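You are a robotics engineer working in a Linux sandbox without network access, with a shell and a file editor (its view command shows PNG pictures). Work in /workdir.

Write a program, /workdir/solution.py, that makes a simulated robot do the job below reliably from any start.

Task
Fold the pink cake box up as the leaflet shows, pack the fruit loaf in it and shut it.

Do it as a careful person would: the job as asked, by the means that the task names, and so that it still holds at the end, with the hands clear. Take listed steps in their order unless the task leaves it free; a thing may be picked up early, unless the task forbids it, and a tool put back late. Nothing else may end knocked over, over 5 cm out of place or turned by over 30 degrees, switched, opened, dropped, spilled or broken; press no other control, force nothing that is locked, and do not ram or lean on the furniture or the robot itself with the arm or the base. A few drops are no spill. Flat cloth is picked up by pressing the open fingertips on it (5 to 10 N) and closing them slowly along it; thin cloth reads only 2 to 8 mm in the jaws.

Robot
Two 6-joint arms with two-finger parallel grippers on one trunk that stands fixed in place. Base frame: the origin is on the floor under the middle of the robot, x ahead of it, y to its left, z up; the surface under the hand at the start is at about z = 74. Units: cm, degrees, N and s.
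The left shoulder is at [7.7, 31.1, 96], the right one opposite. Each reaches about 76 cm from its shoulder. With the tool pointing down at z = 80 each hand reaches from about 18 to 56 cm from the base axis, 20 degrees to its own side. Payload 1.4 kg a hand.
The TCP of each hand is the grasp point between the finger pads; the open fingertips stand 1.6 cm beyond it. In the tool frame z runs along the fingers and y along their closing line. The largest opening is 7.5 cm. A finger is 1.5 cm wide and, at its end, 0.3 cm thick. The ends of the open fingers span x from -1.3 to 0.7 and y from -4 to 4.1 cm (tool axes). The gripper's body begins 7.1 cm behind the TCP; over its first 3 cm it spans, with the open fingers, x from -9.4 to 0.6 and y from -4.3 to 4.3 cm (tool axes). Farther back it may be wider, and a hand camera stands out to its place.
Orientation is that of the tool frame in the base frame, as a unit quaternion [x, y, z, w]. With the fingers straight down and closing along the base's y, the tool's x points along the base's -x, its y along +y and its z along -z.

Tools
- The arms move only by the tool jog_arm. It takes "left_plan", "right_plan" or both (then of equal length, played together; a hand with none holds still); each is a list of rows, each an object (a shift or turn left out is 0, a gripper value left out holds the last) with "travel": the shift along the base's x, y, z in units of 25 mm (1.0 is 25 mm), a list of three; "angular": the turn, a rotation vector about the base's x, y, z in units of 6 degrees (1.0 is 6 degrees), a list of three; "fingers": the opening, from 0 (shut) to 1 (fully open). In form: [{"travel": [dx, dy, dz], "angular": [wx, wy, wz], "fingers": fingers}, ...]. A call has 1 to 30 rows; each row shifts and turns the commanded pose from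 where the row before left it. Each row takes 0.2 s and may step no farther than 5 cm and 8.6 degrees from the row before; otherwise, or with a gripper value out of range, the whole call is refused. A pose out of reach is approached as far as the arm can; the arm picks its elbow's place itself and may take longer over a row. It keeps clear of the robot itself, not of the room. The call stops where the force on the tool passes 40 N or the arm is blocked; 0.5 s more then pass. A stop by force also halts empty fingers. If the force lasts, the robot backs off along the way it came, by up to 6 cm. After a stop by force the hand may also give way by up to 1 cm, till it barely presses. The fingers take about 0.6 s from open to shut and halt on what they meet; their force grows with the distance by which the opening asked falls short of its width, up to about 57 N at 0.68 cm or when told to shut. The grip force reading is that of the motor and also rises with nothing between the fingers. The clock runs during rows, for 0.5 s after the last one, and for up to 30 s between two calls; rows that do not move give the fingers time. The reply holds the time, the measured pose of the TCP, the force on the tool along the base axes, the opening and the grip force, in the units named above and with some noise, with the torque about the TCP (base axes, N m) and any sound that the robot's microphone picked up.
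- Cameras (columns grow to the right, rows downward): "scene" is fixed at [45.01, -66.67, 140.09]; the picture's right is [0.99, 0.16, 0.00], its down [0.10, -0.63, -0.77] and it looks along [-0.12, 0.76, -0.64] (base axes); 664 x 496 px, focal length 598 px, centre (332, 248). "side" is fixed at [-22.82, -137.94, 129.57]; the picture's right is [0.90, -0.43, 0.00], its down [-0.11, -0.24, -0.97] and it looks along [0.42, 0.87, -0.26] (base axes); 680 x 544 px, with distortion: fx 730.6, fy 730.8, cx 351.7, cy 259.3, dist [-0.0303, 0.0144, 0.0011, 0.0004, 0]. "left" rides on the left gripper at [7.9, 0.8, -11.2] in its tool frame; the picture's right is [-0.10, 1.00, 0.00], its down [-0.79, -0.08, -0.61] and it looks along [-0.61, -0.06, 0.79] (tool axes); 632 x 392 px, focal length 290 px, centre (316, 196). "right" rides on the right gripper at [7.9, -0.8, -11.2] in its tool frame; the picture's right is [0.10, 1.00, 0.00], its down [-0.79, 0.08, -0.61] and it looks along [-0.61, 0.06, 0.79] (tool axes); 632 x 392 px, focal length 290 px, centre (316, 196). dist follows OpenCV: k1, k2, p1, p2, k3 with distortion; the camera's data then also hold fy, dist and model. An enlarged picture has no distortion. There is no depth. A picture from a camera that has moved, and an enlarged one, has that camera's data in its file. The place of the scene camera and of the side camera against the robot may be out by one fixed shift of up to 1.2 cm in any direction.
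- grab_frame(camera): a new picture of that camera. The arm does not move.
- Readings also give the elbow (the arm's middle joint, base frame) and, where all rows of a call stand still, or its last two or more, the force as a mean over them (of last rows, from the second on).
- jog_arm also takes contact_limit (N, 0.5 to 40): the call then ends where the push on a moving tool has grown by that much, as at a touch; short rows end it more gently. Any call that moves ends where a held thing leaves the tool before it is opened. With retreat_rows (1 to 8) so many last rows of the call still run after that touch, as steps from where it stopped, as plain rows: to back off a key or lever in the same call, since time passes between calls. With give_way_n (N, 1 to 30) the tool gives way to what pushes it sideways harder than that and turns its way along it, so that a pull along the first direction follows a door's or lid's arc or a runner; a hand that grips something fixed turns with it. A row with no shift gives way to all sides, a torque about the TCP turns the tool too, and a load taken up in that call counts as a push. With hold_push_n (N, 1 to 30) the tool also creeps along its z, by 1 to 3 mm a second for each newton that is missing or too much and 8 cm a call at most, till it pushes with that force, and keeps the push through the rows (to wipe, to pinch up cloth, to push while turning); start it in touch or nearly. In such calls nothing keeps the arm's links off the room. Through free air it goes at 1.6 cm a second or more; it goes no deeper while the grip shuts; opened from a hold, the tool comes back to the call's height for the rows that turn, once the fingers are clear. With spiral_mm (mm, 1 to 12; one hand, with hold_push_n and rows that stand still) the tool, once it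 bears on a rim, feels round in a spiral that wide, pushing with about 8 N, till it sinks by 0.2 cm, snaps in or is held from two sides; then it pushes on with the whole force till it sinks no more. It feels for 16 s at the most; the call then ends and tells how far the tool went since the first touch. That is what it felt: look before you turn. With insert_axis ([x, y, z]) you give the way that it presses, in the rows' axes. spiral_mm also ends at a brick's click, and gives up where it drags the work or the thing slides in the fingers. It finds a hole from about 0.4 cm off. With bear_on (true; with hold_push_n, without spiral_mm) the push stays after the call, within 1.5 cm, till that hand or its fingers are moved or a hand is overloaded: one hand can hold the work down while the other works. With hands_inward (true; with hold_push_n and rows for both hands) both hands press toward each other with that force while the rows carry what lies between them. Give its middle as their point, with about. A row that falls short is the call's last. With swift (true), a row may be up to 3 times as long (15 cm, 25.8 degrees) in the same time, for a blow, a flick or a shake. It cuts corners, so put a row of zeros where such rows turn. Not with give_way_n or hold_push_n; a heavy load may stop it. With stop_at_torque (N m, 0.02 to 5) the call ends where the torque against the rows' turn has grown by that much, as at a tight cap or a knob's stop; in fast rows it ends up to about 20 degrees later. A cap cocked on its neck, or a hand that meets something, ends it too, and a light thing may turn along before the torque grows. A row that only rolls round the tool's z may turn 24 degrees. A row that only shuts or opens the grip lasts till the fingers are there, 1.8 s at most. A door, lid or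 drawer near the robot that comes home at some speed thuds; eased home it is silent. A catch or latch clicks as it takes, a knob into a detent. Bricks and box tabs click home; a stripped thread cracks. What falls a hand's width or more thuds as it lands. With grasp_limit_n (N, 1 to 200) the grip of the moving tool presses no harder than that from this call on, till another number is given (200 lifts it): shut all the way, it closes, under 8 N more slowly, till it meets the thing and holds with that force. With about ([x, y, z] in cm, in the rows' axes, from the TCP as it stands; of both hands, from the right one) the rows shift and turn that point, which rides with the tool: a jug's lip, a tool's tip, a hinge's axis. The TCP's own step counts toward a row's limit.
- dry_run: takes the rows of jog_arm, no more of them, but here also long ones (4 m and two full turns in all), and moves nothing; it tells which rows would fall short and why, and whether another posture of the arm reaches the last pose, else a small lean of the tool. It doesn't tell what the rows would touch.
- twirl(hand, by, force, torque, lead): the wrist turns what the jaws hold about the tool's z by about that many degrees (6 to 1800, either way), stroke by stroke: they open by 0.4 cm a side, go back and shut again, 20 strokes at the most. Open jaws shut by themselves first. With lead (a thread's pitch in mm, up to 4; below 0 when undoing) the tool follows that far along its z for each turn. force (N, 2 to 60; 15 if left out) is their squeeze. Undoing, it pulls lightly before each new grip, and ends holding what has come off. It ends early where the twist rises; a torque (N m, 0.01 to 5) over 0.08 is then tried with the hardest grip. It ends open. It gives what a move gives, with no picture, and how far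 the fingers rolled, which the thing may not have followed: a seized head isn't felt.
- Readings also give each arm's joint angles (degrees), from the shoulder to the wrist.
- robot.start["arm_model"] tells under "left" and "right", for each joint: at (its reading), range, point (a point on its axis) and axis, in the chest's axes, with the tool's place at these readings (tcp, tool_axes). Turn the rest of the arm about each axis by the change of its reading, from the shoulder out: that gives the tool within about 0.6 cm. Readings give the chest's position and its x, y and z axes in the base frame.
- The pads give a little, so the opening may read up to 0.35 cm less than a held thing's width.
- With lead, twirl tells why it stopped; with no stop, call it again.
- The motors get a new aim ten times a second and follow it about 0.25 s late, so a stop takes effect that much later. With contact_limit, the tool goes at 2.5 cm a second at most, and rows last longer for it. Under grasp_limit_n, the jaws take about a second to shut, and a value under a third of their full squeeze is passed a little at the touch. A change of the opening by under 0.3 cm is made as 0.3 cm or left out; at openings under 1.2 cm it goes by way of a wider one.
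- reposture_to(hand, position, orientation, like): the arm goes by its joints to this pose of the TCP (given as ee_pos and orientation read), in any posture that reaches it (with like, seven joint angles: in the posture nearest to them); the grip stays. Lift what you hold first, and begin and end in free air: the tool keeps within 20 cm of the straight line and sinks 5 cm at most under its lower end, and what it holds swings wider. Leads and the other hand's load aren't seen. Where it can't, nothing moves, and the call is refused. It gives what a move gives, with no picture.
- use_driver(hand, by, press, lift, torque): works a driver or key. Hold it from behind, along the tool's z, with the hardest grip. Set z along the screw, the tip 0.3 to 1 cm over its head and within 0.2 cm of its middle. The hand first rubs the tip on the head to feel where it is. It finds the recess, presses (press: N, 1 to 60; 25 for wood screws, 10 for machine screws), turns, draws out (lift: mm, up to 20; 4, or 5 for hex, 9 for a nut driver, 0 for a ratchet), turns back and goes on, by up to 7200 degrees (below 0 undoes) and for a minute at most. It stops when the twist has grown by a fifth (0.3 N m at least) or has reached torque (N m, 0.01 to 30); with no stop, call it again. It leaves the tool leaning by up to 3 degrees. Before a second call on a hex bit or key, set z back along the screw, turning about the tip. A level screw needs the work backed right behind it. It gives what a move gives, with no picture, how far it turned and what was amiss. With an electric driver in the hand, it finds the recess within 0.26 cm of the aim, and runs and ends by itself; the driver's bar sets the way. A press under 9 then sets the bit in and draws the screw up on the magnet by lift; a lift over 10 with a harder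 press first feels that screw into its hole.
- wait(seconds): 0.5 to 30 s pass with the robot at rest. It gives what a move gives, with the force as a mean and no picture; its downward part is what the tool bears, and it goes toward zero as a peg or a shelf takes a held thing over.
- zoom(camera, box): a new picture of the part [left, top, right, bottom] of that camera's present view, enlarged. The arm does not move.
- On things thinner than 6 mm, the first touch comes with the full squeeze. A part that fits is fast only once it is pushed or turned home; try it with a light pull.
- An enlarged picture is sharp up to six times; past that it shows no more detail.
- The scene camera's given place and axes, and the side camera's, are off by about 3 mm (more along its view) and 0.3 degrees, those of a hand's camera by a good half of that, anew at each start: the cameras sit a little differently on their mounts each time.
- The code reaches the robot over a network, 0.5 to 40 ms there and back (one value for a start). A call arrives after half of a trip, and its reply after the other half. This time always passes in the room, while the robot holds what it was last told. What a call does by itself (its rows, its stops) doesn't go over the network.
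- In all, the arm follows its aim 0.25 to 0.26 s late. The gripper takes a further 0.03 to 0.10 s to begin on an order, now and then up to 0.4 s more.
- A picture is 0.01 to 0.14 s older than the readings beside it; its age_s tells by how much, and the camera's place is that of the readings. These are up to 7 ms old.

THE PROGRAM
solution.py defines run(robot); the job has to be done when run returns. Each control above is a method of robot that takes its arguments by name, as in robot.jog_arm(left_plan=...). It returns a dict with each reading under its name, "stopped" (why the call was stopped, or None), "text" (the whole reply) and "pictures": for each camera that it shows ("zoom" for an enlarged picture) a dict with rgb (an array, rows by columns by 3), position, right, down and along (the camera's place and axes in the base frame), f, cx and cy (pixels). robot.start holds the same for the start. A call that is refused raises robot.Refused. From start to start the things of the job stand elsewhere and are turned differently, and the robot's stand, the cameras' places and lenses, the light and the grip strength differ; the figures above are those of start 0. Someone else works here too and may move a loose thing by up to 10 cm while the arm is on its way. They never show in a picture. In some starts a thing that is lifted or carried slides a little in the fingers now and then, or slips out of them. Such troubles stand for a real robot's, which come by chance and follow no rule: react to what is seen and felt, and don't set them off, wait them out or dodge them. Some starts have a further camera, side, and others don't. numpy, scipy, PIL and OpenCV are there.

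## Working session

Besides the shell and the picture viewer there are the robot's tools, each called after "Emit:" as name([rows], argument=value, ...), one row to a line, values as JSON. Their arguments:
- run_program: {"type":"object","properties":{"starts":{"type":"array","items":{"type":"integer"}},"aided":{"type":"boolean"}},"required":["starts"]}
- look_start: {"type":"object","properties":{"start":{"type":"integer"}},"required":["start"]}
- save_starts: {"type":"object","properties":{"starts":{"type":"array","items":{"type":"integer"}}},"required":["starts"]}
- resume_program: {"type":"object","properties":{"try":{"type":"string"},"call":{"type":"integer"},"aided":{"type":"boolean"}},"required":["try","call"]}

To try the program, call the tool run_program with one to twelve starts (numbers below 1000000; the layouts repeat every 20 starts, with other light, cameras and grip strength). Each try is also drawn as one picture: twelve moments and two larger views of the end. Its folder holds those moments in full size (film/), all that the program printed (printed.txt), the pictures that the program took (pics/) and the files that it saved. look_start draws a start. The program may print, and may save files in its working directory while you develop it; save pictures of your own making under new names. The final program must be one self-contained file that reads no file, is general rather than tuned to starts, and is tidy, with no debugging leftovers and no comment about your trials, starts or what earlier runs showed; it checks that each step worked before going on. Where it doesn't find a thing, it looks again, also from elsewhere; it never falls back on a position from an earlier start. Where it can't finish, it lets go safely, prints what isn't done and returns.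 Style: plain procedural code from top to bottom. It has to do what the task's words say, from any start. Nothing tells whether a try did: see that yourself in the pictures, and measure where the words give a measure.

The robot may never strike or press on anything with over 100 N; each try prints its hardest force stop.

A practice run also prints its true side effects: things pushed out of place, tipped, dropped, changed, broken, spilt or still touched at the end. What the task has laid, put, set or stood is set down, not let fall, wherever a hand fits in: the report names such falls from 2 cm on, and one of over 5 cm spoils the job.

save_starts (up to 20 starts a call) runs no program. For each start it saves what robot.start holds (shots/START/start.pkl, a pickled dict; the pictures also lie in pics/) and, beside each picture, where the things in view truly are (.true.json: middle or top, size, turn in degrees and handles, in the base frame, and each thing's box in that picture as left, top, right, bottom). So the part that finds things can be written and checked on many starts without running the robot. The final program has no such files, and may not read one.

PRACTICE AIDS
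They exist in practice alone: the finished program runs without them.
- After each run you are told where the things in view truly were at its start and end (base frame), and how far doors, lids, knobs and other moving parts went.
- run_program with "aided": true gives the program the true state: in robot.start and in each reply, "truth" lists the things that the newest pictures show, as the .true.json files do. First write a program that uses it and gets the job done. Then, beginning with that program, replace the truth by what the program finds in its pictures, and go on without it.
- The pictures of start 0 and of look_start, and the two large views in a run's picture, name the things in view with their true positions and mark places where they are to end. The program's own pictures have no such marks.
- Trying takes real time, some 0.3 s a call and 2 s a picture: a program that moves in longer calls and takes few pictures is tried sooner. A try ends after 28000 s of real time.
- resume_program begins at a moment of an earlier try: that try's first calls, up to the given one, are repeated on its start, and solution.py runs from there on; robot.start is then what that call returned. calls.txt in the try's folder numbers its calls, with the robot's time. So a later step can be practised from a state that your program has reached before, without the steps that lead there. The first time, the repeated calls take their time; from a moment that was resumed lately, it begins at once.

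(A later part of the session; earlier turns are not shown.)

```bash
cd /workdir && cat src/kin.py src/model.py src/see.py; cat lg.sh mk.sh build.py
```

```text
import re

import cv2
import numpy as np
from scipy.spatial.transform import Rotation as Rot

HANDS = ('left', 'right')
JOINTS = [0, 1, 3, 4, 5, 6]


def pose(R=None, p=None):
    T = np.eye(4)
    if R is not None:
        T[:3, :3] = R
    if p is not None:
        T[:3, 3] = p
    return T


def turn(axis, deg):
    a = np.asarray(axis, float)
    a = a / np.linalg.norm(a)
    K = np.array([[0, -a[2], a[1]], [a[2], 0, -a[0]], [-a[1], a[0], 0]])
    t = np.radians(deg)
    return np.eye(3) + np.sin(t) * K + (1 - np.cos(t)) * K @ K


def hinge(point, axis, deg):
    R = turn(axis, deg)
    return pose(R, np.asarray(point) - R @ np.asarray(point, float))


def rotvec(R):
    return Rot.from_matrix(R).as_rotvec(degrees=True)


def read_pose(r, hand):
    return pose(Rot.from_quat(r[hand + '_orientation']).as_matrix(), r[hand + '_ee_pos'])


def read_joints(r, hand):
    return np.array(r[hand + '_joint angles'], float)[JOINTS]


def load_arm(start, hand):
    m = start['arm_model'][hand]
    C = np.array(start['chest axes'], float).T
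    o = np.array(start['chest position'], float)
    U, _, Vt = np.linalg.svd(C @ np.array(m['tool_axes'], float).T)
    axes = np.array(m['axis'], float)[JOINTS] @ C.T
    return {'at': np.array(m['at'])[JOINTS], 'range': np.array(m['range'])[JOINTS],
            'point': np.array(m['point'])[JOINTS] @ C.T + o,
            'axis': axes / np.linalg.norm(axes, axis=1)[:, None],
            'tool': pose(U @ Vt, C @ np.array(m['tcp']) + o)}


def forward(arm, q, jac=False):
    T = np.eye(4)
    pts, axs = [], []
    for p, a, d in zip(arm['point'], arm['axis'], q - arm['at']):
        pts.append(T[:3, :3] @ p + T[:3, 3])
        axs.append(T[:3, :3] @ a)
        T = T @ hinge(p, a, d)
    T = T @ arm['tool']
    if not jac:
        return T
    axs = np.array(axs)
    return T, np.vstack([np.radians(np.cross(axs, T[:3, 3] - np.array(pts))).T, axs.T]), np.array(pts)


def inverse(arm, T, q):
    q = np.array(q, float)
    for _ in range(40):
        F, J, _ = forward(arm, q, True)
        e = np.r_[T[:3, 3] - F[:3, 3], rotvec(T[:3, :3] @ F[:3, :3].T)]
        if np.abs(e).max() < 1e-3:
            break
        step = np.linalg.solve(J.T @ J + 1e-4 * np.eye(6), J.T @ e)
        q += step * min(1, 20 / np.abs(step).max())
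    return q, np.abs(e).max()

TABLE = 74.0
CARD = 0.28


def sym(half):
    return half + [(-x, y) for x, y in half[::-1]]


def make_panels():
    """Panels of the flat blank in its own frame (x to its right side, y to the lid, z from mid-card):
    parent, a point on the crease, the crease's axis, outline."""
    P = {'base': (None, None, None, sym([(7.65, -5.15), (7.65, 5.15)])),
         'front': ('base', (0, -5.15), (-1, 0), sym([(7.8, -10.45), (7.8, -5.15)])),
         'top': ('front', (0, -10.45), (-1, 0), sym([(7.4, -11.13), (7.4, -10.45)])),
         'inner': ('top', (0, -11.13), (-1, 0),
                   sym([(2.35, -16.25), (2.55, -16.55), (5.75, -16.55), (5.95, -16.25), (7.1, -16.25), (7.35, -11.13)])),
         'back': ('base', (0, 5.15), (1, 0), sym([(7.68, 5.15), (7.68, 10.46)])),
         'lid': ('back', (0, 10.46), (1, 0), sym([(7.25, 10.46), (7.25, 19.8)])),
         'flap': ('lid', (0, 19.8), (1, 0), sym([(6.7, 19.8), (5.6, 24.3)]))}
    wing = [(7.25, 11.15), (8.2, 11.3), (9.1, 11.9), (10.0, 12.85), (10.9, 14.25), (11.8, 16.15), (11.8, 17.4), (7.25, 19.1)]
    for s, n in ((1, 'R'), (-1, 'L')):
        P['side' + n] = ('base', (7.65 * s, 0), (0, -s), [(s * x, y) for x, y in
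                         [(7.65, -4.85), (12.97, -4.85), (12.97, 4.85), (7.65, 4.85)]])
        P['wing' + n] = ('lid', (7.22 * s, 0), (0, -s), [(s * x, y) for x, y in wing])
        for t, m in ((-1, 'fear'), (1, 'bear')):
            P[m + n] = ('side' + n, (0, 4.82 * t), (t, 0), [(s * x, t * y) for x, y in
                        [(7.98, 4.85), (12.8, 4.85), (12.8, 8.85), (11.85, 10.83), (7.98, 10.83)]])
    out = {}
    for name, (parent, point, axis, poly) in P.items():
        poly = np.array(poly, float)
        if cv2.contourArea(poly.astype(np.float32), True) < 0:
            poly = poly[::-1]
        out[name] = {'parent': parent, 'poly': poly,
                     'point': parent and np.r_[point, 0.0], 'axis': parent and np.r_[axis, 0.0]}
    return out


PANELS = make_panels()
CREASES = [n for n in PANELS if n != 'base']
SLOTS = [np.array([(a, -4.75), (a, -4.3), (b, -4.3), (b, -4.75)]) for a, b in ((2.38, 6.03), (-6.03, -2.38))]


def box_frame(x, y, yaw):
    return pose(turn([0, 0, 1], yaw), [x, y, TABLE + CARD / 2])


def panel_frames(B, angles):
    F = {'base': B}
    for n in CREASES:
        p = PANELS[n]
        F[n] = F[p['parent']] @ hinge(p['point'], p['axis'], angles.get(n, 0.0))
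    return F


def apply(T, P):
    return np.asarray(P, float) @ T[:3, :3].T + T[:3, 3]


def camera_pose(pic):
    U, _, Vt = np.linalg.svd(np.array([pic['right'], pic['down'], pic['along']]).T)
    return pose(U @ Vt, pic['position'])


def project(pic, C, P):
    Q = (np.asarray(P, float) - C[:3, 3]) @ C[:3, :3]
    z = np.maximum(Q[..., 2], 0.5)
    return np.stack([pic['cx'] + pic['f'] * Q[..., 0] / z, pic['cy'] + pic['f'] * Q[..., 1] / z], -1) - 0.5


def outline_samples(step=0.45):
    """Points along the panels' outlines: (panel, place, outward normal, is it a cut edge)."""
    out = {}
    for name, p in PANELS.items():
        rows = []
        for poly in [p['poly']] + (SLOTS if name == 'base' else []):
            for a, b in zip(poly, np.roll(poly, -1, 0)):
                L = np.linalg.norm(b - a)
                n = np.array([b[1] - a[1], a[0] - b[0]]) / L
                k = int(L / step)
                for t in (np.arange(k) + 0.5) / max(k, 1):
                    x = a + t * (b - a)
                    probe = tuple(x + 0.12 * n)
                    joined = poly is p['poly'] and any(
                        (o == p['parent'] or PANELS[o]['parent'] == name) and
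                        cv2.pointPolygonTest(PANELS[o]['poly'].astype(np.float32), probe, False) > 0 for o in PANELS)
                    rows.append([*x, *n, not joined])
        out[name] = np.array(rows)
    return out


SAMPLES = outline_samples()
def make_view(pic, C=None):
    """A picture with its colour maps: 'pink' is red minus green after white balance."""
    rgb = pic['rgb'].astype(np.float32)
    soft = cv2.GaussianBlur(rgb, (0, 0), 1.2) + 4
    a, b = np.log(soft[..., 0] / soft[..., 1]), np.log(soft[..., 2] / soft[..., 1])
    grey = (soft[..., 1] > 60) & (a < 0.17)
    a0, b0 = (np.median(a[grey]), np.median(b[grey])) if grey.mean() > 0.03 else (0.05, -0.03)
    a, b = a - a0, b - b0
    pink = cv2.GaussianBlur(rgb[..., 0] * np.float32(np.exp(-a0)) - rgb[..., 1], (0, 0), 0.8)
    mask = (a > 0.15) & (b > -0.02) & (pink > 14)
    return {'pic': pic, 'C': camera_pose(pic) if C is None else C, 'pink': pink, 'mask': mask,
            'grey': cv2.GaussianBlur(rgb.mean(2), (0, 0), 0.8), 'crust': (a > 0.35) & (b < -0.2),
            'dark': soft.max(2) < 75, 'hidden': np.zeros(mask.shape, bool)}


def inside(poly, Q, margin):
    """Which points lie in a (nearly convex) outline, by at least the margin."""
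    hull = cv2.convexHull(poly.astype(np.float32))[:, 0]
    e = np.roll(hull, -1, 0) - hull
    n = np.c_[e[:, 1], -e[:, 0]] / np.linalg.norm(e, axis=1)[:, None]
    return (Q @ n.T - (hull * n).sum(1)).max(-1) < -margin


def covered(F, eye, X, own, margin=-0.1):
    """Which points are hidden from the eye by another panel."""
    out = np.zeros(len(X), bool)
    for name, T in F.items():
        if name == own:
            continue
        e = (eye - T[:3, 3]) @ T[:3, :3]
        Q = (X - T[:3, 3]) @ T[:3, :3]
        far = Q[:, 2] * np.sign(e[2]) < 0
        if far.any():
            t = e[2] / (e[2] - Q[far, 2])
            out[far] |= inside(PANELS[name]['poly'], e[:2] + t[:, None] * (Q[far, :2] - e[:2]), margin)
    return out


def visible_outline(view, F):
    """Outline points that the view should show: panel index, place on the panel, pixel, outward normal in the picture."""
    eye, (h, w) = view['C'][:3, 3], view['mask'].shape
    rows = []
    for k, (name, S) in enumerate(SAMPLES.items()):
        T = F[name]
        e = (eye - T[:3, 3]) @ T[:3, :3]
        L = np.c_[S[:, :2], np.full(len(S), np.sign(e[2]) * CARD / 2)]
        X = apply(T, L)
        keep = (S[:, 4] > 0) & (np.abs(e[2]) > 0.15 * np.linalg.norm(e - L, axis=1)) & ((X - eye) @ view['C'][:3, 2] > 3)
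        keep[keep] = ~covered(F, eye, X[keep], name)
        L, X, N = L[keep], X[keep], np.c_[S[keep, 2:4], np.zeros(keep.sum())] @ T[:3, :3].T
        u = project(view['pic'], view['C'], X)
        t = project(view['pic'], view['C'], X + 0.05 * np.cross(T[:3, 2], N)) - u
        n = np.c_[t[:, 1], -t[:, 0]] / np.linalg.norm(t, axis=1)[:, None]
        n *= np.sign(((project(view['pic'], view['C'], X + 0.05 * N) - u) * n).sum(1))[:, None]
        rows.append(np.c_[np.full(len(L), k), L, u, n])
    R = np.vstack(rows)
    R = R[(R[:, 4] > 3) & (R[:, 4] < w - 4) & (R[:, 5] > 3) & (R[:, 5] < h - 4)]
    return R[~view['hidden'][R[:, 5].astype(int), R[:, 4].astype(int)]]


def profiles(image, u, n, offsets, border=cv2.BORDER_REPLICATE):
    P = (u[:, None] + offsets[None, :, None] * n[:, None]).astype(np.float32)
    return cv2.remap(image, P[..., 0], P[..., 1], cv2.INTER_LINEAR, borderMode=border)


def match_outline(view, F, reach):
    """For each outline point the nearest place along its normal where the pink ends."""
    R = visible_outline(view, F)
    if not len(R):
        return R, np.zeros((0, 2)), np.zeros(0, bool)
    u, n = R[:, 4:6], R[:, 6:8]
    t = np.c_[-n[:, 1], n[:, 0]]
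    d = np.arange(-reach - 3.0, reach + 3.01, 0.5)
    P = sum(profiles(view['pink'], u + s * t, n, d) for s in (-1.5, 0, 1.5)) / 3
    M = profiles(view['mask'].astype(np.float32), u, n, d)
    H = profiles(view['hidden'].astype(np.float32), u, n, d)
    drop = P[:, 3:-9] - P[:, 9:-3]
    edge = np.where((M[:, :-12] > 0.5) & (H[:, 6:-6] < 0.5) & (drop > 0.3 * P[:, 3:-9]) & (drop > 8), drop, 0)
    peak = np.zeros_like(edge)
    peak[:, 1:-1] = np.where((drop[:, 1:-1] >= drop[:, :-2]) & (drop[:, 1:-1] > drop[:, 2:]), edge[:, 1:-1], 0)
    d = d[6:-6]
    j = np.argmax(np.minimum(peak, 25) / (1 + (2 * d / reach) ** 2), 1).clip(1, len(d) - 2)
    i = np.arange(len(R))
    l, c, r = drop[i, j - 1], drop[i, j], drop[i, j + 1]
    shift = d[j] + 0.25 * ((l - r) / np.minimum(l - 2 * c + r, -1e-3)).clip(-1, 1)
    return R, u + shift[:, None] * n, peak[i, j] > 0


def descends(name, root):
    return name is not None and (name == root or descends(PANELS[name]['parent'], root))


MOVED_BY = {n: np.array([descends(m, n) for m in PANELS]) for n in CREASES}


def render(view, F, shrink=1):
    h, w = view['mask'].shape
    out = np.zeros((h // shrink, w // shrink), np.uint8)
    for name, T in F.items():
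        poly = PANELS[name]['poly']
        u = (project(view['pic'], view['C'], apply(T, np.c_[poly, np.zeros(len(poly))])) + 0.5) / shrink - 0.5
        cv2.fillPoly(out, [np.round(u.clip(-1e4, 1e4) * 8).astype(np.int32)], 1, shift=3)
    return out
#!/bin/bash
# lg.sh run [pattern] : summary of logs
cd /workdir; for d in runs/$1*; do echo "== $d"; grep -E "${2:-LOOK|NOTE|TROUBLE|Trace|Error|STOP|GAVE|END|STEP}" $d/log.txt | sed -E 's/  */ /g; s/ cpu [0-9.]+//; s/\[ /[/g' | cut -c1-${W:-170}; done
#!/bin/bash
# mk.sh final | mk.sh 'python lines for the dev build'
cd /workdir; cat src/kin.py src/model.py src/see.py src/est.py src/find.py src/move.py src/task.py > build.py
if [ "$1" != final ]; then cat src/dev.py >> build.py; echo -e "$1" >> build.py; [ -n "$2" ] && cat "$2" >> build.py; fi
python3 -m py_compile build.py && cp build.py solution.py
import re

import cv2
import numpy as np
from scipy.spatial.transform import Rotation as Rot

HANDS = ('left', 'right')
JOINTS = [0, 1, 3, 4, 5, 6]


def pose(R=None, p=None):
    T = np.eye(4)
    if R is not None:
        T[:3, :3] = R
    if p is not None:
        T[:3, 3] = p
    return T


def turn(axis, deg):
    a = np.asarray(axis, float)
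    a = a / np.linalg.norm(a)
    K = np.array([[0, -a[2], a[1]], [a[2], 0, -a[0]], [-a[1], a[0], 0]])
    t = np.radians(deg)
    return np.eye(3) + np.sin(t) * K + (1 - np.cos(t)) * K @ K


def hinge(point, axis, deg):
    R = turn(axis, deg)
    return pose(R, np.asarray(point) - R @ np.asarray(point, float))


def rotvec(R):
    return Rot.from_matrix(R).as_rotvec(degrees=True)


def read_pose(r, hand):
    return pose(Rot.from_quat(r[hand + '_orientation']).as_matrix(), r[hand + '_ee_pos'])


def read_joints(r, hand):
    return np.array(r[hand + '_joint angles'], float)[JOINTS]


def load_arm(start, hand):
    m = start['arm_model'][hand]
    C = np.array(start['chest axes'], float).T
    o = np.array(start['chest position'], float)
    U, _, Vt = np.linalg.svd(C @ np.array(m['tool_axes'], float).T)
    axes = np.array(m['axis'], float)[JOINTS] @ C.T
    return {'at': np.array(m['at'])[JOINTS], 'range': np.array(m['range'])[JOINTS],
            'point': np.array(m['point'])[JOINTS] @ C.T + o,
            'axis': axes / np.linalg.norm(axes, axis=1)[:, None],
            'tool': pose(U @ Vt, C @ np.array(m['tcp']) + o)}


def forward(arm, q, jac=False):
    T = np.eye(4)
    pts, axs = [], []
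    for p, a, d in zip(arm['point'], arm['axis'], q - arm['at']):
        pts.append(T[:3, :3] @ p + T[:3, 3])
        axs.append(T[:3, :3] @ a)
        T = T @ hinge(p, a, d)
    T = T @ arm['tool']
    if not jac:
        return T
    axs = np.array(axs)
    return T, np.vstack([np.radians(np.cross(axs, T[:3, 3] - np.array(pts))).T, axs.T]), np.array(pts)


def inverse(arm, T, q):
    q = np.array(q, float)
    for _ in range(40):
        F, J, _ = forward(arm, q, True)
        e = np.r_[T[:3, 3] - F[:3, 3], rotvec(T[:3, :3] @ F[:3, :3].T)]
        if np.abs(e).max() < 1e-3:
            break
        step = np.linalg.solve(J.T @ J + 1e-4 * np.eye(6), J.T @ e)
        q += step * min(1, 20 / np.abs(step).max())
    return q, np.abs(e).max()

TABLE = 74.0
CARD = 0.28


def sym(half):
    return half + [(-x, y) for x, y in half[::-1]]


def make_panels():
    """Panels of the flat blank in its own frame (x to its right side, y to the lid, z from mid-card):
    parent, a point on the crease, the crease's axis, outline."""
    P = {'base': (None, None, None, sym([(7.65, -5.15), (7.65, 5.15)])),
         'front': ('base', (0, -5.15), (-1, 0), sym([(7.8, -10.45), (7.8, -5.15)])),
         'top': ('front', (0, -10.45), (-1, 0), sym([(7.4, -11.13), (7.4, -10.45)])),
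         'inner': ('top', (0, -11.13), (-1, 0),
                   sym([(2.35, -16.25), (2.55, -16.55), (5.75, -16.55), (5.95, -16.25), (7.1, -16.25), (7.35, -11.13)])),
         'back': ('base', (0, 5.15), (1, 0), sym([(7.68, 5.15), (7.68, 10.46)])),
         'lid': ('back', (0, 10.46), (1, 0), sym([(7.25, 10.46), (7.25, 19.8)])),
         'flap': ('lid', (0, 19.8), (1, 0), sym([(6.7, 19.8), (5.6, 24.3)]))}
    wing = [(7.25, 11.15), (8.2, 11.3), (9.1, 11.9), (10.0, 12.85), (10.9, 14.25), (11.8, 16.15), (11.8, 17.4), (7.25, 19.1)]
< truncated lines 385-1587 >
...={'left': width})
    look('left', 'right')
    T, width = on_flap(frames()['lid'], angle('flap') - 4, 3.1, 24, 2.5)
    move({'left': T}, 4, width={'left': width}, free=True)
    for step in ((56, 78, 3.1, 26, 2, 1.7), (66, 92, 3.1, 30, 0.8, 3), (75, 98, 3.1, 32, 0.3, 3.3)):
        bring(*step)
    leave_front()
    travel({'right': over(36, -32, 14)}, 12)
    for step in ((92, 100, 3.1, 32, 0, 3.5), (107, 100, 3.1, 33, 0, 3.5), (122, 102, 3.1, 35, 0, 3.5),
                 (140, 114, 3.0, 40, 0, 3.3), (149, 125, 2.9, 42, 0, 3.2), (158, 124, 2.9, 46, 0, 3.2)):
        bring(*step)
    path = [on_lid(lid_frame(lid), 15.3, 0, slant, 2.9) for lid, slant in ((161, 66), (163, 85), (172, 94), (182, 104))]
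    move({'left': path}, 3, width={'left': 5.8}, push={'left': np.outer([3, 3.5, 6, 10], DOWN)}, ref=TIP + [0.6, 2.9, 0])
    wait(8)
    let_go('left', 9)
    expect(3, back=88, lid=92, flap=88)
    loosen((0.6, 2))
    travel({'left': hand_at([0, 16, 15], 175, 15, 100), 'right': hand_at([0, -12, 13], 180)}, 13)
    look('left', 'right', lid=(40, 96))
    require(angle('back') + angle('lid') > 172, 'the lid does not stay shut')


# ---------------------------------------------------------------- the loaf

PARKING = (50.0, -25.5)


def find_loaf():
    """Where the loaf lies (x, y, yaw), by the camera that shows it best; the hands look about for it if none does."""
    for x, y in ((None, None), (33, -18), (28, -2), (30, -32), (42, -24)):
        if x:
            travel({'right': over(x, y, 17), 'left': aside('left')}, 17)
        seen = [see_loaf(grab(name)) for name in S['robot'].start['pictures'] if name != 'left' or x]
        seen = min(filter(None, seen), key=lambda s: s[3], default=None)
        if seen and seen[3] < 5:
            return seen[:3]
    raise Failed('the loaf is not to be seen')


def loaf_frame(x, y, yaw, z=0.0):
    return pose(turn([0, 0, 1], yaw), [x, y, TABLE + CARD / 2 + z])


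def take_loaf(x, y, yaw):
    """Goes over the loaf, looking till it lies still between the open fingers, and grips it lightly across its middle.
    Returns where it lies and the hand's pose in that frame."""
    for _ in range(6):
        home = swing('right', x, y) + 180
        yaw = home + (yaw - home + 90) % 180 - 90
        holds = [hand_at([0.6, 0, 0.8 + 0.03 * lean], 0, lean, home - yaw, frame=pose(p=[0, 0, CARD / 2])) for lean in range(0, 40, 5)]
        hold = next((H for H in holds if reaches('right', *(loaf_frame(x, y, yaw, z) @ H for z in (0, 9)))), holds[-1])
        travel({'right': loaf_frame(x, y, yaw, 7) @ hold}, 8.5, width={'right': 7.5})
        settle('right')
        seen = see_loaf(grab('right')) or (*find_loaf(), 9)
        spin = (seen[2] - yaw + 90) % 180 - 90
        moved = np.hypot(seen[0] - x, seen[1] - y) + abs(spin) / 10
        x, y, yaw = seen[0], seen[1], yaw + spin
        if moved < 1.5 and seen[3] < 3:
            break
    else:
        raise Failed('the loaf is not seen clearly')
    move({'right': [loaf_frame(x, y, yaw, z) @ hold for z in (4, 0)]}, 6, free=True)
    settle('right')
    grip(9, right=0, grasp_limit_n=3.5)
    holding_loaf()
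    return (x, y, yaw), hold


def holding_loaf():
    S['loaded'] = 3 < opening('right') < 5.8
    require(S['loaded'], 'the loaf is not in the fingers')


def put_loaf(T, width):
    holding_loaf()
    move({'right': T}, 5, free=True)
    grip(4, right=width, grasp_limit_n=200)
    S['loaded'] = False
    move({'right': raised(T, 8)}, 7, free=True)


def park_loaf():
    """Sets the loaf down at the far right, clear of the folding."""
    place = find_loaf()
    if np.hypot(place[0] - PARKING[0], place[1] - PARKING[1]) < 2.5:
        return
    (x, y, yaw), hold = take_loaf(*place)
    upright = hold[2, 2] < -0.999
    goal = (*PARKING, 180 if upright else yaw + swing('right', *PARKING) - swing('right', x, y))
    move({'right': [loaf_frame(x, y, yaw, 1.3) @ hold, loaf_frame(*goal, 1.3) @ hold]}, 8, free=True)
    put_loaf(loaf_frame(*goal, 0.1) @ hold, 7.5)
    seen = see_loaf(grab('right'))
    require(seen and np.hypot(seen[0] - PARKING[0], seen[1] - PARKING[1]) < 3, 'the loaf is not where it was put')


def loaf_is_in():
    travel({'right': hand_at([0, 0, 9.5], 180)}, 9, width={'right': 7.5})
    seen = see_loaf(look('right')[0], CARD)
    if not seen:
        return False
    x, y, _ = apply(np.linalg.inv(box()), [*seen[:2], TABLE])
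    return abs(x) < 2.3 and abs(y) < 2.2 and seen[3] < 4


def pack_loaf():
    def inside(z):
        return loaf_frame(*apply(box(), [0, 0.1, 0])[:2], S['x'][2] + 180, z) @ hold
    travel({'left': aside('left')}, 19)
    (x, y, yaw), hold = take_loaf(*find_loaf())
    near = loaf_frame(*apply(box(), [1, -11.5, 0])[:2], S['x'][2] + 180, 1.5) @ hold
    move({'right': [loaf_frame(x, y, yaw, 1.5) @ hold, near]}, 8, free=True)
    holding_loaf()
    move({'right': [raised(near, 5.5), inside(7)]}, 8, free=True)
    settle('right')
    put_loaf(inside(0.4), 5.7)
    require(loaf_is_in(), 'the loaf does not lie in the box')


# ---------------------------------------------------------------- the job

def clear_hands():
    """Sets down what is carried, opens the fingers and draws both hands back."""
    for hand in HANDS:
        take_over(hand)
    if S['loaded']:
        drop = max(0.0, apply(tool('right'), TIP)[2] - TABLE - 1.2)
        attempt(move, {'right': raised(S['aim']['right'], -drop)}, 3, contact_limit=10)
        S['loaded'] = False
    attempt(grip, 4, grasp_limit_n=200, **{h: min(opening(h) + 2, 7.5) for h in HANDS})
    for hand in HANDS:
        for shift in (-3 * S['aim'][hand][:3, 2], -3 * S['aim'][hand][:3, 2], -4 * DOWN, -4 * DOWN):
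            if apply(S['aim'][hand], TIP)[2] < TABLE + 17:
                attempt(move, {hand: pose(p=shift) @ S['aim'][hand]}, 8)


def attempt(action, *arguments, **options):
    """Does an action; returns what went wrong, or None."""
    try:
        action(*arguments, **options)
    except (Failed, S['robot'].Refused) as trouble:
        return str(trouble) or 'the robot refused'


def begin():
    pictures = S['robot'].start['pictures']
    for hand in HANDS:
        calibrate_mount(hand, pictures[hand])
    find_box([view_of(name, pic) for name, pic in pictures.items()])
    for hand in HANDS:
        S['aim'][hand] = tool(hand)


STEPS = [('find the blank', begin), ('put the loaf aside', park_loaf), ('place the blank', place_blank),
         ('fold the right side up', fold_side, 1), ('fold the left side up', fold_side, -1),
         ('turn the right front ear in', fold_front_ear, 1), ('turn the left front ear in', fold_front_ear, -1),
         ('fold and lock the front wall', fold_front),
         ('turn the left back ear in', fold_back_ear, -1), ('turn the right back ear in', fold_back_ear, 1),
         ('fold the back wall up', raise_back),
         ('fold the left wing in', fold_wing, -1), ('fold the right wing in', fold_wing, 1), ('fold the flap in', fold_flap),
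         ('pack the loaf', pack_loaf), ('shut the lid', shut_lid)]


def do_step(action, *arguments):
    """Does a step, with a fresh look and a new try when it goes wrong. Returns the last trouble, or None."""
    trouble = attempt(action, *arguments)
    for _ in range(4):
        if not trouble:
            break
        clear_hands()
        trouble = attempt(find_box) or attempt(action, *arguments)
    return trouble


def run(robot):
    start_estimate()
    start_motion(robot)
    for k, (what, *step) in enumerate(STEPS):
        trouble = do_step(*step)
        if trouble:
            clear_hands()
            print('Could not %s: %s. Not done: %s.' % (what, trouble, ', '.join(s[0] for s in STEPS[k:])))
            return
    print('The box is folded, packed and shut.')


# ---- dev overlay (never part of the final program)
import pickle, time, sys, os, traceback, contextlib
np.set_printoptions(precision=2, suppress=True, linewidth=200)
NAMES={'front wall':'front','wall top':'top','inner wall':'inner','back wall':'back','lid':'lid','lid flap':'flap','right side':'sideR','left side':'sideL','right lid wing':'wingR','left lid wing':'wingL','right front ear':'fearR','left front ear':'fearL','right back ear':'bearR','left back ear':'bearL'}
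DEV={'n':0,'depth':0,'last':{},'box':None,'loaf':None,'truth':{},'snap':(),'views':[],'stop':99,'resume':None,'retry':True,'keep':True}
def things(): return DEV['truth']
def true_angles(): return {NAMES[n[14:]]:t['now'] for n,t in things().items() if n[14:] in NAMES and 'now' in t}
def true_box():
    t=things().get('pink cake box'); return t and np.array([*t['centre'][:2],t['yaw']])
def true_loaf():
    t=things().get('fruit loaf'); return t and np.array([*t['centre'][:2],t['yaw'],t['centre'][2]-TABLE])
def say(tag,*hands):
    r=S['reading']; a=true_angles()
    s='%s #%d t%.0f '%(tag,S['robot'].n,r['clock'])+' '.join('%s %.0f'%(k,v) for k,v in sorted(a.items()) if abs(v-DEV['last'].get(k,0))>1.5)
    DEV['last'].update({k:v for k,v in a.items() if abs(v-DEV['last'].get(k,0))>1.5})
    for key,now in (('box',true_box()),('loaf',true_loaf())):
        if now is not None and (DEV[key] is None or np.abs((now-DEV[key])*([1,1,0.3,1][:len(now)])).max()>0.25):
            DEV[key]=now; s+=' | %s %s'%(key,now.round(1))
    t=things().get('pink cake box')
    if t and t.get('tilt',0)>3: s+=' tilt %.0f'%t['tilt']
    for h in hands:
        A=S['aim'][h];T=tool(h)
        s+=' | %s tip %s off %s F %s w %.2f'%(h[0],tip(h).round(1),((apply(T,TIP)-apply(A,TIP))@box()[:3,:3]).round(1),(np.array(r[h+'_force'])@box()[:3,:3]).round(0),r[h+'_width'])
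    print(re.sub(r'\[ ','[',re.sub(r' +',' ',s)))
def draw(view,x,scale=1):
    im=cv2.resize(view['pic']['rgb'],None,fx=scale,fy=scale,interpolation=cv2.INTER_CUBIC)
    hid=cv2.resize(view['hidden'].astype(np.uint8),im.shape[1::-1])>0
    im[hid,2]=np.minimum(im[hid,2].astype(int)+50,255)
    R,t,ok=match_outline(view,frames(x),3)
    for r,o in zip(R,ok):
        cv2.circle(im,tuple(np.round(((r[4:6]+0.5)*scale-0.5)*4).astype(int)),5,(0,255,0) if o else (0,80,255),-1,cv2.LINE_AA,2)
    return im
def keep(tag,v,overlay=False):
    DEV['n']+=1
    cv2.imwrite('s%03d_%s.jpg'%(DEV['n'],tag),(draw(v,S['x']) if overlay else v['pic']['rgb'])[:,:,::-1])
def snap(tag,*names,radius=15):
    for n in names: keep(tag+'_'+n,_grab(n,box()[:3,3]+[0,0,3],radius))
def state(): return {k:v for k,v in S.items() if k!='robot'}
class Counted:
    def __init__(s,robot): s._r=robot; s.n=0; s.start=robot.start; s.Refused=robot.Refused; s.take(robot.start)
    def take(s,r): DEV['truth'].update({t['name']:t for t in r.get('truth',[])})
    def __getattr__(s,k):
        f=getattr(s._r,k)
        def g(**kw):
            s.n+=1
            r=f(**kw); s.take(r)
            for l in r['text'].split('\n'):
                if k in('jog_arm','wait') and not l.startswith(('head pan','left_','right_','clock','chest','left joints','right joints','truth','[','{',' ')): print('  NOTE',s.n,l[:160])
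            return r
        return g
def where(depth=2):
    f=sys._getframe(depth)
    while f.f_code.co_name in ('attempt','<listcomp>','<genexpr>','<dictcomp>'): f=f.f_back
    return '%s:%d'%(f.f_code.co_name,f.f_lineno)
def traced(f,hands):
    def g(*a,**k):
        DEV['depth']+=1
        try: return f(*a,**k)
        finally:
            DEV['depth']-=1
            if not DEV['depth']: say(' %s %s'%(f.__name__[0],where()),*hands(a,k))
    return g
move=traced(move,lambda a,k:a[0]); travel=traced(travel,lambda a,k:()); grip=traced(grip,lambda a,k:[h for h in k if h in HANDS]); wait=traced(wait,lambda a,k:())
_grab,_look,_locate,_see_loaf,_attempt=grab,look,locate_box,see_loaf,attempt
def grab(*a,**k):
    v=_grab(*a,**k); DEV['views'].append(v); return v
def report(tag,views,before,extra):
    b=true_box(); t=true_angles(); e=S['x'][:3]-b if b is not None else np.zeros(3); e[2]=wrap(e[2])
    print('LOOK %d %s #%d agree %s err %s '%(DEV['n']+1,tag,S['robot'].n,' '.join('%d/%d'%tally([v],S['x']) for v in views),e.round(1))+' '.join('%s %.0f/%.0f'%(k,angle(k),v) for k,v in sorted(t.items()) if abs(angle(k)-v)>3.5),'cpu %.1f'%(time.process_time()-DEV['t0']))
    if DEV['keep']:
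        pickle.dump({'tag':tag,'before':before,'extra':extra,'truth':(b,t),'arm':S['arm'],'views':[{**{k:v[k] for k in ('name','read','basis') if k in v},'pic':{**v['pic'],'rgb':cv2.imencode('.jpg',v['pic']['rgb'],[1,95,cv2.IMWRITE_JPEG_SAMPLING_FACTOR,cv2.IMWRITE_JPEG_SAMPLING_FACTOR_444])[1]}} for v in views]},open('l%03d.pkl'%(DEV['n']+1),'wb'))
    for v in views: keep(tag.split(':')[0]+'_'+v['name'],v,True)
def look(*a,**k):
    DEV['views']=[]; before=S['x'].copy(),S['P'].copy(); DEV['t0']=time.process_time(); tag=where()
    try: return _look(*a,**k)
    finally: report(tag,DEV['views'],before,k)
def locate_box(views):
    before=S['x'].copy(),S['P'].copy(); DEV['t0']=time.process_time()
    ok=_locate(views); report('locate:%s'%ok,views,before,None); return ok
def see_loaf(view,*a):
    s=_see_loaf(view,*a); t=true_loaf()
    print('LOAF',DEV['n']+1,view['name'],s and np.round(s,1),'err',s and t is not None and np.round([s[0]-t[0],s[1]-t[1],(s[2]-t[2]+90)%180-90],1)); keep('loaf_'+view['name'],view)
    return s
def attempt(action,*a,**k):
    trouble=_attempt(action,*a,**k)
    if trouble:
        print('TROUBLE',action.__name__,a if action.__name__ not in('move','grip') else '',trouble,'#%d'%S['robot'].n)
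        if not DEV['retry']: snap('trouble',*[n for n in S['robot'].start['pictures'] if n!='scene']); raise SystemExit
    return trouble
def checkpoint(name):
    pickle.dump((state(),S['robot'].n,S['robot'].start,{k:DEV[k] for k in ('truth','last')}),open('cp_%s.pkl'%name,'wb'))
def restore(robot,path):
    s,robot.n,robot.start,d=pickle.load(open(path,'rb')); S.update(s); DEV.update(d); S['robot']=robot
def main(robot):
    first=0
    if DEV['resume']:
        restore(robot,glob_one(DEV['resume'])); first=int(DEV['resume'][1])
    else:
        start_estimate(); start_motion(robot)
    for k,(what,*step) in enumerate(STEPS):
        if k<first: continue
        if k>=DEV['stop']: checkpoint(k); print('STOP %d #%d'%(k,robot.n)); break
        checkpoint(k); print('STEP %d %s #%d t%.0f'%(k,what,robot.n,S['reading']['clock']))
        trouble=do_step(*step)
        if trouble:
            clear_hands(); print('GAVE UP',what,trouble); break
    else: print('FINISHED')
    print('END',' '.join('%s %.0f'%kv for kv in sorted(true_angles().items())),'box',true_box(),'loaf',true_loaf(),'t%.0f'%S['reading']['clock'])
def glob_one(r):
    import glob
    return glob.glob('/workdir/runs/%03d_*/cp_%s.pkl'%r)[0]
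def run(robot):
    with open('log.txt','w',buffering=1) as f, contextlib.redirect_stdout(f):
        try: main(Counted(robot))
        except SystemExit: pass
        except Exception: print(traceback.format_exc()[-1200:])
DEV.update(retry=False)
```

```bash
cd /workdir && cat src/est.py src/find.py
```

```text
# ---------------------------------------------------------------- one estimate of box, creases, arm errors and cameras

S = {}
ANGLE_AT = {n: 3 + i for i, n in enumerate(CREASES)}
ERROR_AT = {'left': slice(17, 38), 'right': slice(38, 59)}
CAMERA_AT = {'left': slice(59, 65), 'right': slice(65, 71), 'scene': slice(71, 77), 'side': slice(77, 83)}
TIP_CORNERS = np.array([[0.62, -3.91, 1.55], [0.62, 3.91, 1.55]])


def start_estimate():
    arm = [1.5, 1.5, 1.5, 2.5, 2.5, 2.0] + [0.8] * 3 + [0.7] * 3 + [0.5] * 3 + [0.4] * 6
    sigma = [30, 30, 180] + [0.2] * 14 + arm * 2 + ([0.13] * 3 + [0.2] * 3) * 2 + ([0.8] * 3 + [0.35] * 3) * 2
    S['x'] = np.r_[38.0, 10, np.zeros(len(sigma) - 2)]
    S['P'] = np.diag(np.square(sigma))


def loosen(box=(0, 0), **creases):
    """Lets the estimate allow for what a push may have done: the box by (cm, degrees), creases by degrees."""
    d = np.zeros(len(S['x']))
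    d[:3] = box[0], box[0], box[1]
    for name, s in creases.items():
        d[ANGLE_AT[name]] = s
    S['P'] = S['P'] + np.diag(d ** 2)


def expect(spread, **creases):
    """Sets the creases to the angles that they should have now."""
    for name, a in creases.items():
        i = ANGLE_AT[name]
        S['x'][i] = a
        S['P'][i, :] = S['P'][:, i] = 0
        S['P'][i, i] = spread ** 2


def box(x=None):
    return box_frame(*(S['x'] if x is None else x)[:3])


def frames(x=None):
    x = S['x'] if x is None else x
    return panel_frames(box(x), dict(zip(CREASES, x[3:17])))


def angle(name):
    return S['x'][ANGLE_AT[name]]


def error_basis(hand, q):
    """How the arm's unknown joint offsets, sag and mounting shift and turn the tool from where it is read."""
    _, J, _ = forward(S['arm'][hand], q, True)
    return np.hstack([J, (J * J[2] * 1.9)[:, 1:4], np.eye(6), J * (q - [35, 30, 95, 50, 90, 0]) / 57])


def nudged(T, e):
    return pose(Rot.from_rotvec(e[3:], degrees=True).as_matrix() @ T[:3, :3], T[:3, 3] + e[:3])


def tool(hand):
    """Where the hand truly is."""
    r = S['reading']
    return nudged(read_pose(r, hand), error_basis(hand, read_joints(r, hand)) @ S['x'][ERROR_AT[hand]])


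def place_camera(view, x):
    """Sets the view's camera pose from the estimate; returns its pivot and how the estimate moves it."""
    name, C = view['name'], camera_pose(view['pic'])
    D = np.zeros((6, len(x)))
    if name in HANDS:
        M = view['read']
        D[:, ERROR_AT[name]] = view['basis']
        D[:3, CAMERA_AT[name]][:, :3] = D[3:, CAMERA_AT[name]][:, 3:] = M[:3, :3]
    else:
        M = C
        D[:, CAMERA_AT[name]] = np.eye(6)
    T = nudged(M, D @ x + view['jitter'])
    view['C'] = T @ np.linalg.inv(M) @ C
    return T[:3, 3], D


def view_of(name, pic):
    view = make_view(pic)
    view.update(name=name, jitter=np.zeros(6))
    if name in HANDS:
        view.update(read=read_pose(S['reading'], name), basis=error_basis(name, read_joints(S['reading'], name)))
    solid = cv2.morphologyEx((view['dark'] & ~view['mask']).astype(np.uint8), cv2.MORPH_OPEN, np.ones((11, 11), np.uint8))
    view['hidden'] = cv2.dilate(solid, np.ones((9, 9), np.uint8)) > 0
    place_camera(view, S['x'])
    return view


def observe(H, residual, noise):
    K = S['P'] @ H.T @ np.linalg.inv(H @ S['P'] @ H.T + noise ** 2 * np.eye(len(H)))
    S['x'] = S['x'] + K @ residual
    S['P'] = S['P'] - K @ H @ S['P']


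def calibrate_mount(hand, pic):
    """Finds how the camera sits on the hand from where it shows the two open fingertips."""
    K = np.linalg.inv(read_pose(S['reading'], hand)) @ camera_pose(pic)
    g = cv2.GaussianBlur(pic['rgb'].astype(np.float32).max(2), (0, 0), 0.6)
    for corner, nominal in zip(TIP_CORNERS, project(pic, K, TIP_CORNERS)):
        x0, y0 = int(nominal[0]) - 14, int(nominal[1]) - 12
        sub = cv2.resize(g[y0:y0 + 34, x0:x0 + 28], None, fx=4, fy=4, interpolation=cv2.INTER_CUBIC)
        low, high = np.percentile(sub[-24:], 15), np.median(sub[:24])
        count, label, stats, _ = cv2.connectedComponentsWithStats((sub < (low + high) / 2).astype(np.uint8))
        if high - low < 35 or count < 2:
            continue
        ys, xs = np.nonzero(label == 1 + np.argmax(stats[1:, 4]))
        top = np.sort(ys)[min(6, len(ys) - 1)]
        seen = np.array([x0 + (xs[ys <= top + 12].mean() + 0.5) / 4 - 0.5, y0 + (top + 0.5) / 4 - 0.5])
        if np.linalg.norm(seen - nominal) < 10:
            H = np.zeros((2, len(S['x'])))
            H[:, CAMERA_AT[hand]] = np.array([(project(pic, nudged(np.eye(4), 0.01 * e) @ K, corner) - nominal) / 0.01
                                              for e in np.eye(6)]).T
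            observe(H, seen - nominal - H @ S['x'], 0.6)


def fit(views, x, spans):
    """Fits the estimate, from x on, to the outlines in the views. Returns it with its covariance."""
    n = len(x)
    x = x.copy()
    jitter = np.concatenate([np.repeat((0.05, 0.12) if v['name'] in HANDS else (0.01, 0.01), 3) for v in views])
    prior = np.diag(np.r_[np.zeros(n), jitter ** -2.0])
    prior[:n, :n] = np.linalg.inv(S['P'])
    for v in views:
        v['jitter'] = np.zeros(6)
        place_camera(v, x)
    for reach in spans:
        found = [match_outline(v, frames(x), reach) for v in views]
        for _ in range(3):
            F = frames(x)
            stack = np.array(list(F.values()))
            A, g = prior.copy(), prior @ np.concatenate([S['x'] - x] + [-v['jitter'] for v in views])
            for k, (v, (R, target, ok)) in enumerate(zip(views, found)):
                pivot, D = place_camera(v, x)
                R, target, C = R[ok], target[ok], v['C']
                part, normal = R[:, 0].astype(int), R[:, 6:8]
                X = np.einsum('nij,nj->ni', stack[part, :3, :3], R[:, 1:4]) + stack[part, :3, 3]
                Q = (X - C[:3, 3]) @ C[:3, :3]
                G = v['pic']['f'] / Q[:, 2:] * np.c_[normal, -(normal * Q[:, :2]).sum(1) / Q[:, 2]] @ C[:3, :3].T
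                miss = ((target - project(v['pic'], C, X)) * normal).sum(1)
                J = np.zeros((len(R), len(A)))
                J[:, n + 6 * k:n + 6 * k + 6] = twist = -np.c_[G, np.radians(np.cross(X - pivot, G))]
                J[:, :n] = twist @ D
                J[:, :3] = np.c_[G[:, :2], np.radians(np.cross(X - F['base'][:3, 3], G)[:, 2])]
                for name, i in ANGLE_AT.items():
                    T, p = F[name], PANELS[name]
                    J[:, i] = MOVED_BY[name][part] * np.radians(np.cross(X - apply(T, p['point']), G) @ (T[:3, :3] @ p['axis']))
                noise = np.hypot(0.05 * v['pic']['f'] / Q[:, 2], 0.6) + 0.4 * (reach - 3)
                w = 0.25 / (np.hypot(0.05 * v['pic']['f'] / Q[:, 2], 0.6) * noise) / (1 + (miss / noise / 1.5) ** 2) ** 2
                A += J.T @ (w[:, None] * J)
                g += J.T @ (w * miss)
            step = np.linalg.solve(A, g)
            x += step[:n]
            for v, s in zip(views, step[n:].reshape(-1, 6)):
                v['jitter'] += s
                place_camera(v, x)
    return x, np.linalg.inv(A)[:n, :n]


def grab(name, around=None, radius=17):
    """A view from a hand camera, or from a fixed camera enlarged around a point."""
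    robot = S['robot']
    if name in HANDS or around is None:
        return view_of(name, robot.grab_frame(camera=name)['pictures'][name])
    pic = robot.start['pictures'][name]
    C = camera_pose(pic)
    u, v = project(pic, C, around)
    rows, cols = pic['rgb'].shape[:2]
    h = min(radius * pic['f'] / np.linalg.norm(around - C[:3, 3]), rows / 2)
    w = h * cols / rows
    u, v = np.clip(u, w, cols - w), np.clip(v, h, rows - h)
    return view_of(name, robot.zoom(camera=name, box=[float(a) for a in (u - w, v - h, u + w, v + h)])['pictures']['zoom'])


# ---------------------------------------------------------------- finding the box and the loaf

CELL = 0.5
GRID = np.stack(np.meshgrid(np.arange(-10, 90, CELL), np.arange(-50, 62, CELL), [TABLE + CARD], indexing='ij'), -1)[:, :, 0]


def wrap(deg):
    return (deg + 180) % 360 - 180


def tally(views, x):
    """How many outline points are found in the views, and how many should be: those before other card needn't."""
    hits = total = 0
    for view in views:
        place_camera(view, x)
        R, target, ok = match_outline(view, frames(x), 4)
        found = ok & (np.linalg.norm(target - R[:, 4:6], axis=1) < 3)
        backed = profiles(render(view, frames(x)), R[:, 4:6], R[:, 6:8], np.array([6.0]))[:, 0] > 0 if len(R) else found
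        hits, total = hits + found.sum(), total + (found | ~backed).sum()
    return hits, total


def agreement(views, x):
    hits, total = tally(views, x)
    return hits / max(total, 60)


def likeness(views, x):
    """Rates an estimate: outline that is there counts for it; outline that isn't, and wrongly coloured areas, against it."""
    hits, total = tally(views, x)
    wrong = 0
    for view in views:
        drawn = render(view, frames(x), 4) > 0
        seen, blind = (m[2::4, 2::4][:drawn.shape[0], :drawn.shape[1]] for m in (view['mask'], view['hidden'] | view['crust']))
        wrong += ((drawn != seen) & ~blind).sum()
    return hits - 0.5 * (total - hits) - 0.15 * wrong


def scan_crease(views, name, angles):
    """Sets a crease to that one of the angles at which the box is most like the views."""
    def at(a):
        x = S['x'].copy()
        x[ANGLE_AT[name]] = a
        return x
    expect(4, **{name: max(angles, key=lambda a: likeness(views, at(a)))})


def table_map(view):
    """What a view says of each cell of the table: above 0 where pink card hides it, below 0 where it is bare."""
    u = project(view['pic'], view['C'], GRID).astype(np.float32)
    evidence = np.where(view['mask'], 1, np.where(view['hidden'], 0, -0.5)).astype(np.float32)
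    weight = ((GRID - view['C'][:3, 3]) @ view['C'][:3, 2] > 3) * (1 if view['name'] in HANDS else 2)
    return (cv2.remap(evidence, u[..., 0], u[..., 1], cv2.INTER_NEAREST) * weight).astype(np.float32)


def shadow(view, x, half=56):
    """The cells round the box's middle that it hides from the camera."""
    out, eye = np.zeros((2 * half + 1, 2 * half + 1), np.float32), view['C'][:3, 3]
    for name, T in frames(x).items():
        P = apply(T, np.c_[PANELS[name]['poly'], np.zeros(len(PANELS[name]['poly']))])
        P = eye + (P - eye) * ((TABLE + CARD - eye[2]) / np.minimum(P[:, 2] - eye[2], -2))[:, None]
        cv2.fillPoly(out, [np.round((P[:, 1::-1] - x[1::-1]) / CELL + half).astype(np.int32)], 1)
    return out


def likely_places(views):
    """Tries the box, folded as it is, at all places and turns. Returns the three best unlike ones."""
    maps, found, best = [table_map(v) for v in views], [], []
    near = np.linalg.norm(GRID[..., :2] - [38, 8], axis=2) < 36
    for yaw in range(-180, 180, 6):
        x = np.r_[S['x'][:2], yaw, S['x'][3:]]
        score = near * sum(cv2.dilate(cv2.filter2D(m, -1, shadow(v, x), borderType=cv2.BORDER_CONSTANT),
                                      np.ones((9, 9) if v['name'] in HANDS else (3, 3))) for v, m in zip(views, maps))
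        cell = np.unravel_index(np.argmax(cv2.GaussianBlur(score, (0, 0), 2)), score.shape)
        found.append((score.max(), *GRID[cell][:2], yaw))
    for _, *place in sorted(found, reverse=True):
        if all(abs(wrap(place[2] - p[2])) > 25 for p in best):
            best.append(place)
    return best[:3]


def locate_box(views):
    """Finds the box anywhere in the views. Tells whether it did."""
    before, fits = (S['x'], S['P']), []
    for place in [before[0][:3]] + likely_places(views):
        S['x'], S['P'] = np.r_[place, before[0][3:]], before[1].copy()
        S['P'][:3] = S['P'][:, :3] = 0
        loosen((1.5, 4))
        x, P = fit(views, S['x'], (40, 30, 20, 12, 8, 5, 3, 3))
        fits.append((agreement(views, x), x, P))
    quality, x, P = max(fits, key=lambda f: f[0])
    S['x'], S['P'] = (x, P) if quality > 0.6 else before
    for view in views:
        place_camera(view, S['x'])
    return quality > 0.6


def look(*cameras, **ranges):
    """Updates the estimate from new pictures. Creases whose angle is in doubt are searched for over a range (low, high)."""
    views = [grab(name, box()[:3, 3]) for name in cameras]
    loosen(**{name: 15 for name in ranges})
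    x, P = fit(views, S['x'], (25, 15, 8, 5, 3, 3))
    if ranges:
        before, S['x'] = S['x'], x
        for name, (low, high) in ranges.items():
            scan_crease(views, name, np.arange(low, high + 1, 4))
            before[ANGLE_AT[name]] = angle(name)
        x, S['x'] = S['x'], before
        x, P = fit(views, x, (6, 4, 3, 3))
    if agreement(views, x) < 0.5:
        raise Failed('the box is not where it was')
    S['x'], S['P'] = x, P
    return views


def on_plane(view, pixels, z):
    """Where the rays through pixels meet the level z."""
    pic, C = view['pic'], view['C']
    rays = np.c_[(np.asarray(pixels, float) + 0.5 - [pic['cx'], pic['cy']]) / pic['f'], np.ones(len(pixels))] @ C[:3, :3].T
    return C[:3, 3] + rays * ((z - C[2, 3]) / np.minimum(rays[:, 2], -0.05))[:, None]


def see_loaf(view, height=0.0):
    """The top of a loaf that stands at a height above the table, as (x, y, yaw, how far its outline is from a whole loaf's), or None."""
    mask = cv2.morphologyEx(view['crust'].astype(np.uint8), cv2.MORPH_OPEN, np.ones((3, 3), np.uint8))
    mask = cv2.morphologyEx(mask, cv2.MORPH_CLOSE, np.ones((9, 9), np.uint8))
    best = None
    for contour in cv2.findContours(mask, cv2.RETR_EXTERNAL, cv2.CHAIN_APPROX_NONE)[0]:
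        P = on_plane(view, contour[:, 0], TABLE + height + 2.65)[:, :2].astype(np.float32)
        (x, y), (a, b), yaw = cv2.minAreaRect(P)
        if a < b:
            a, b, yaw = b, a, yaw + 90
        misfit = abs(a - 10.9) + 2 * abs(b - 5.1)
        if a * b > 8 and a < 16 and b < 9 and 12 < x < 70 and abs(y) < 50 and (best is None or misfit < best[3]):
            best = x, y, yaw, misfit
    return best
```

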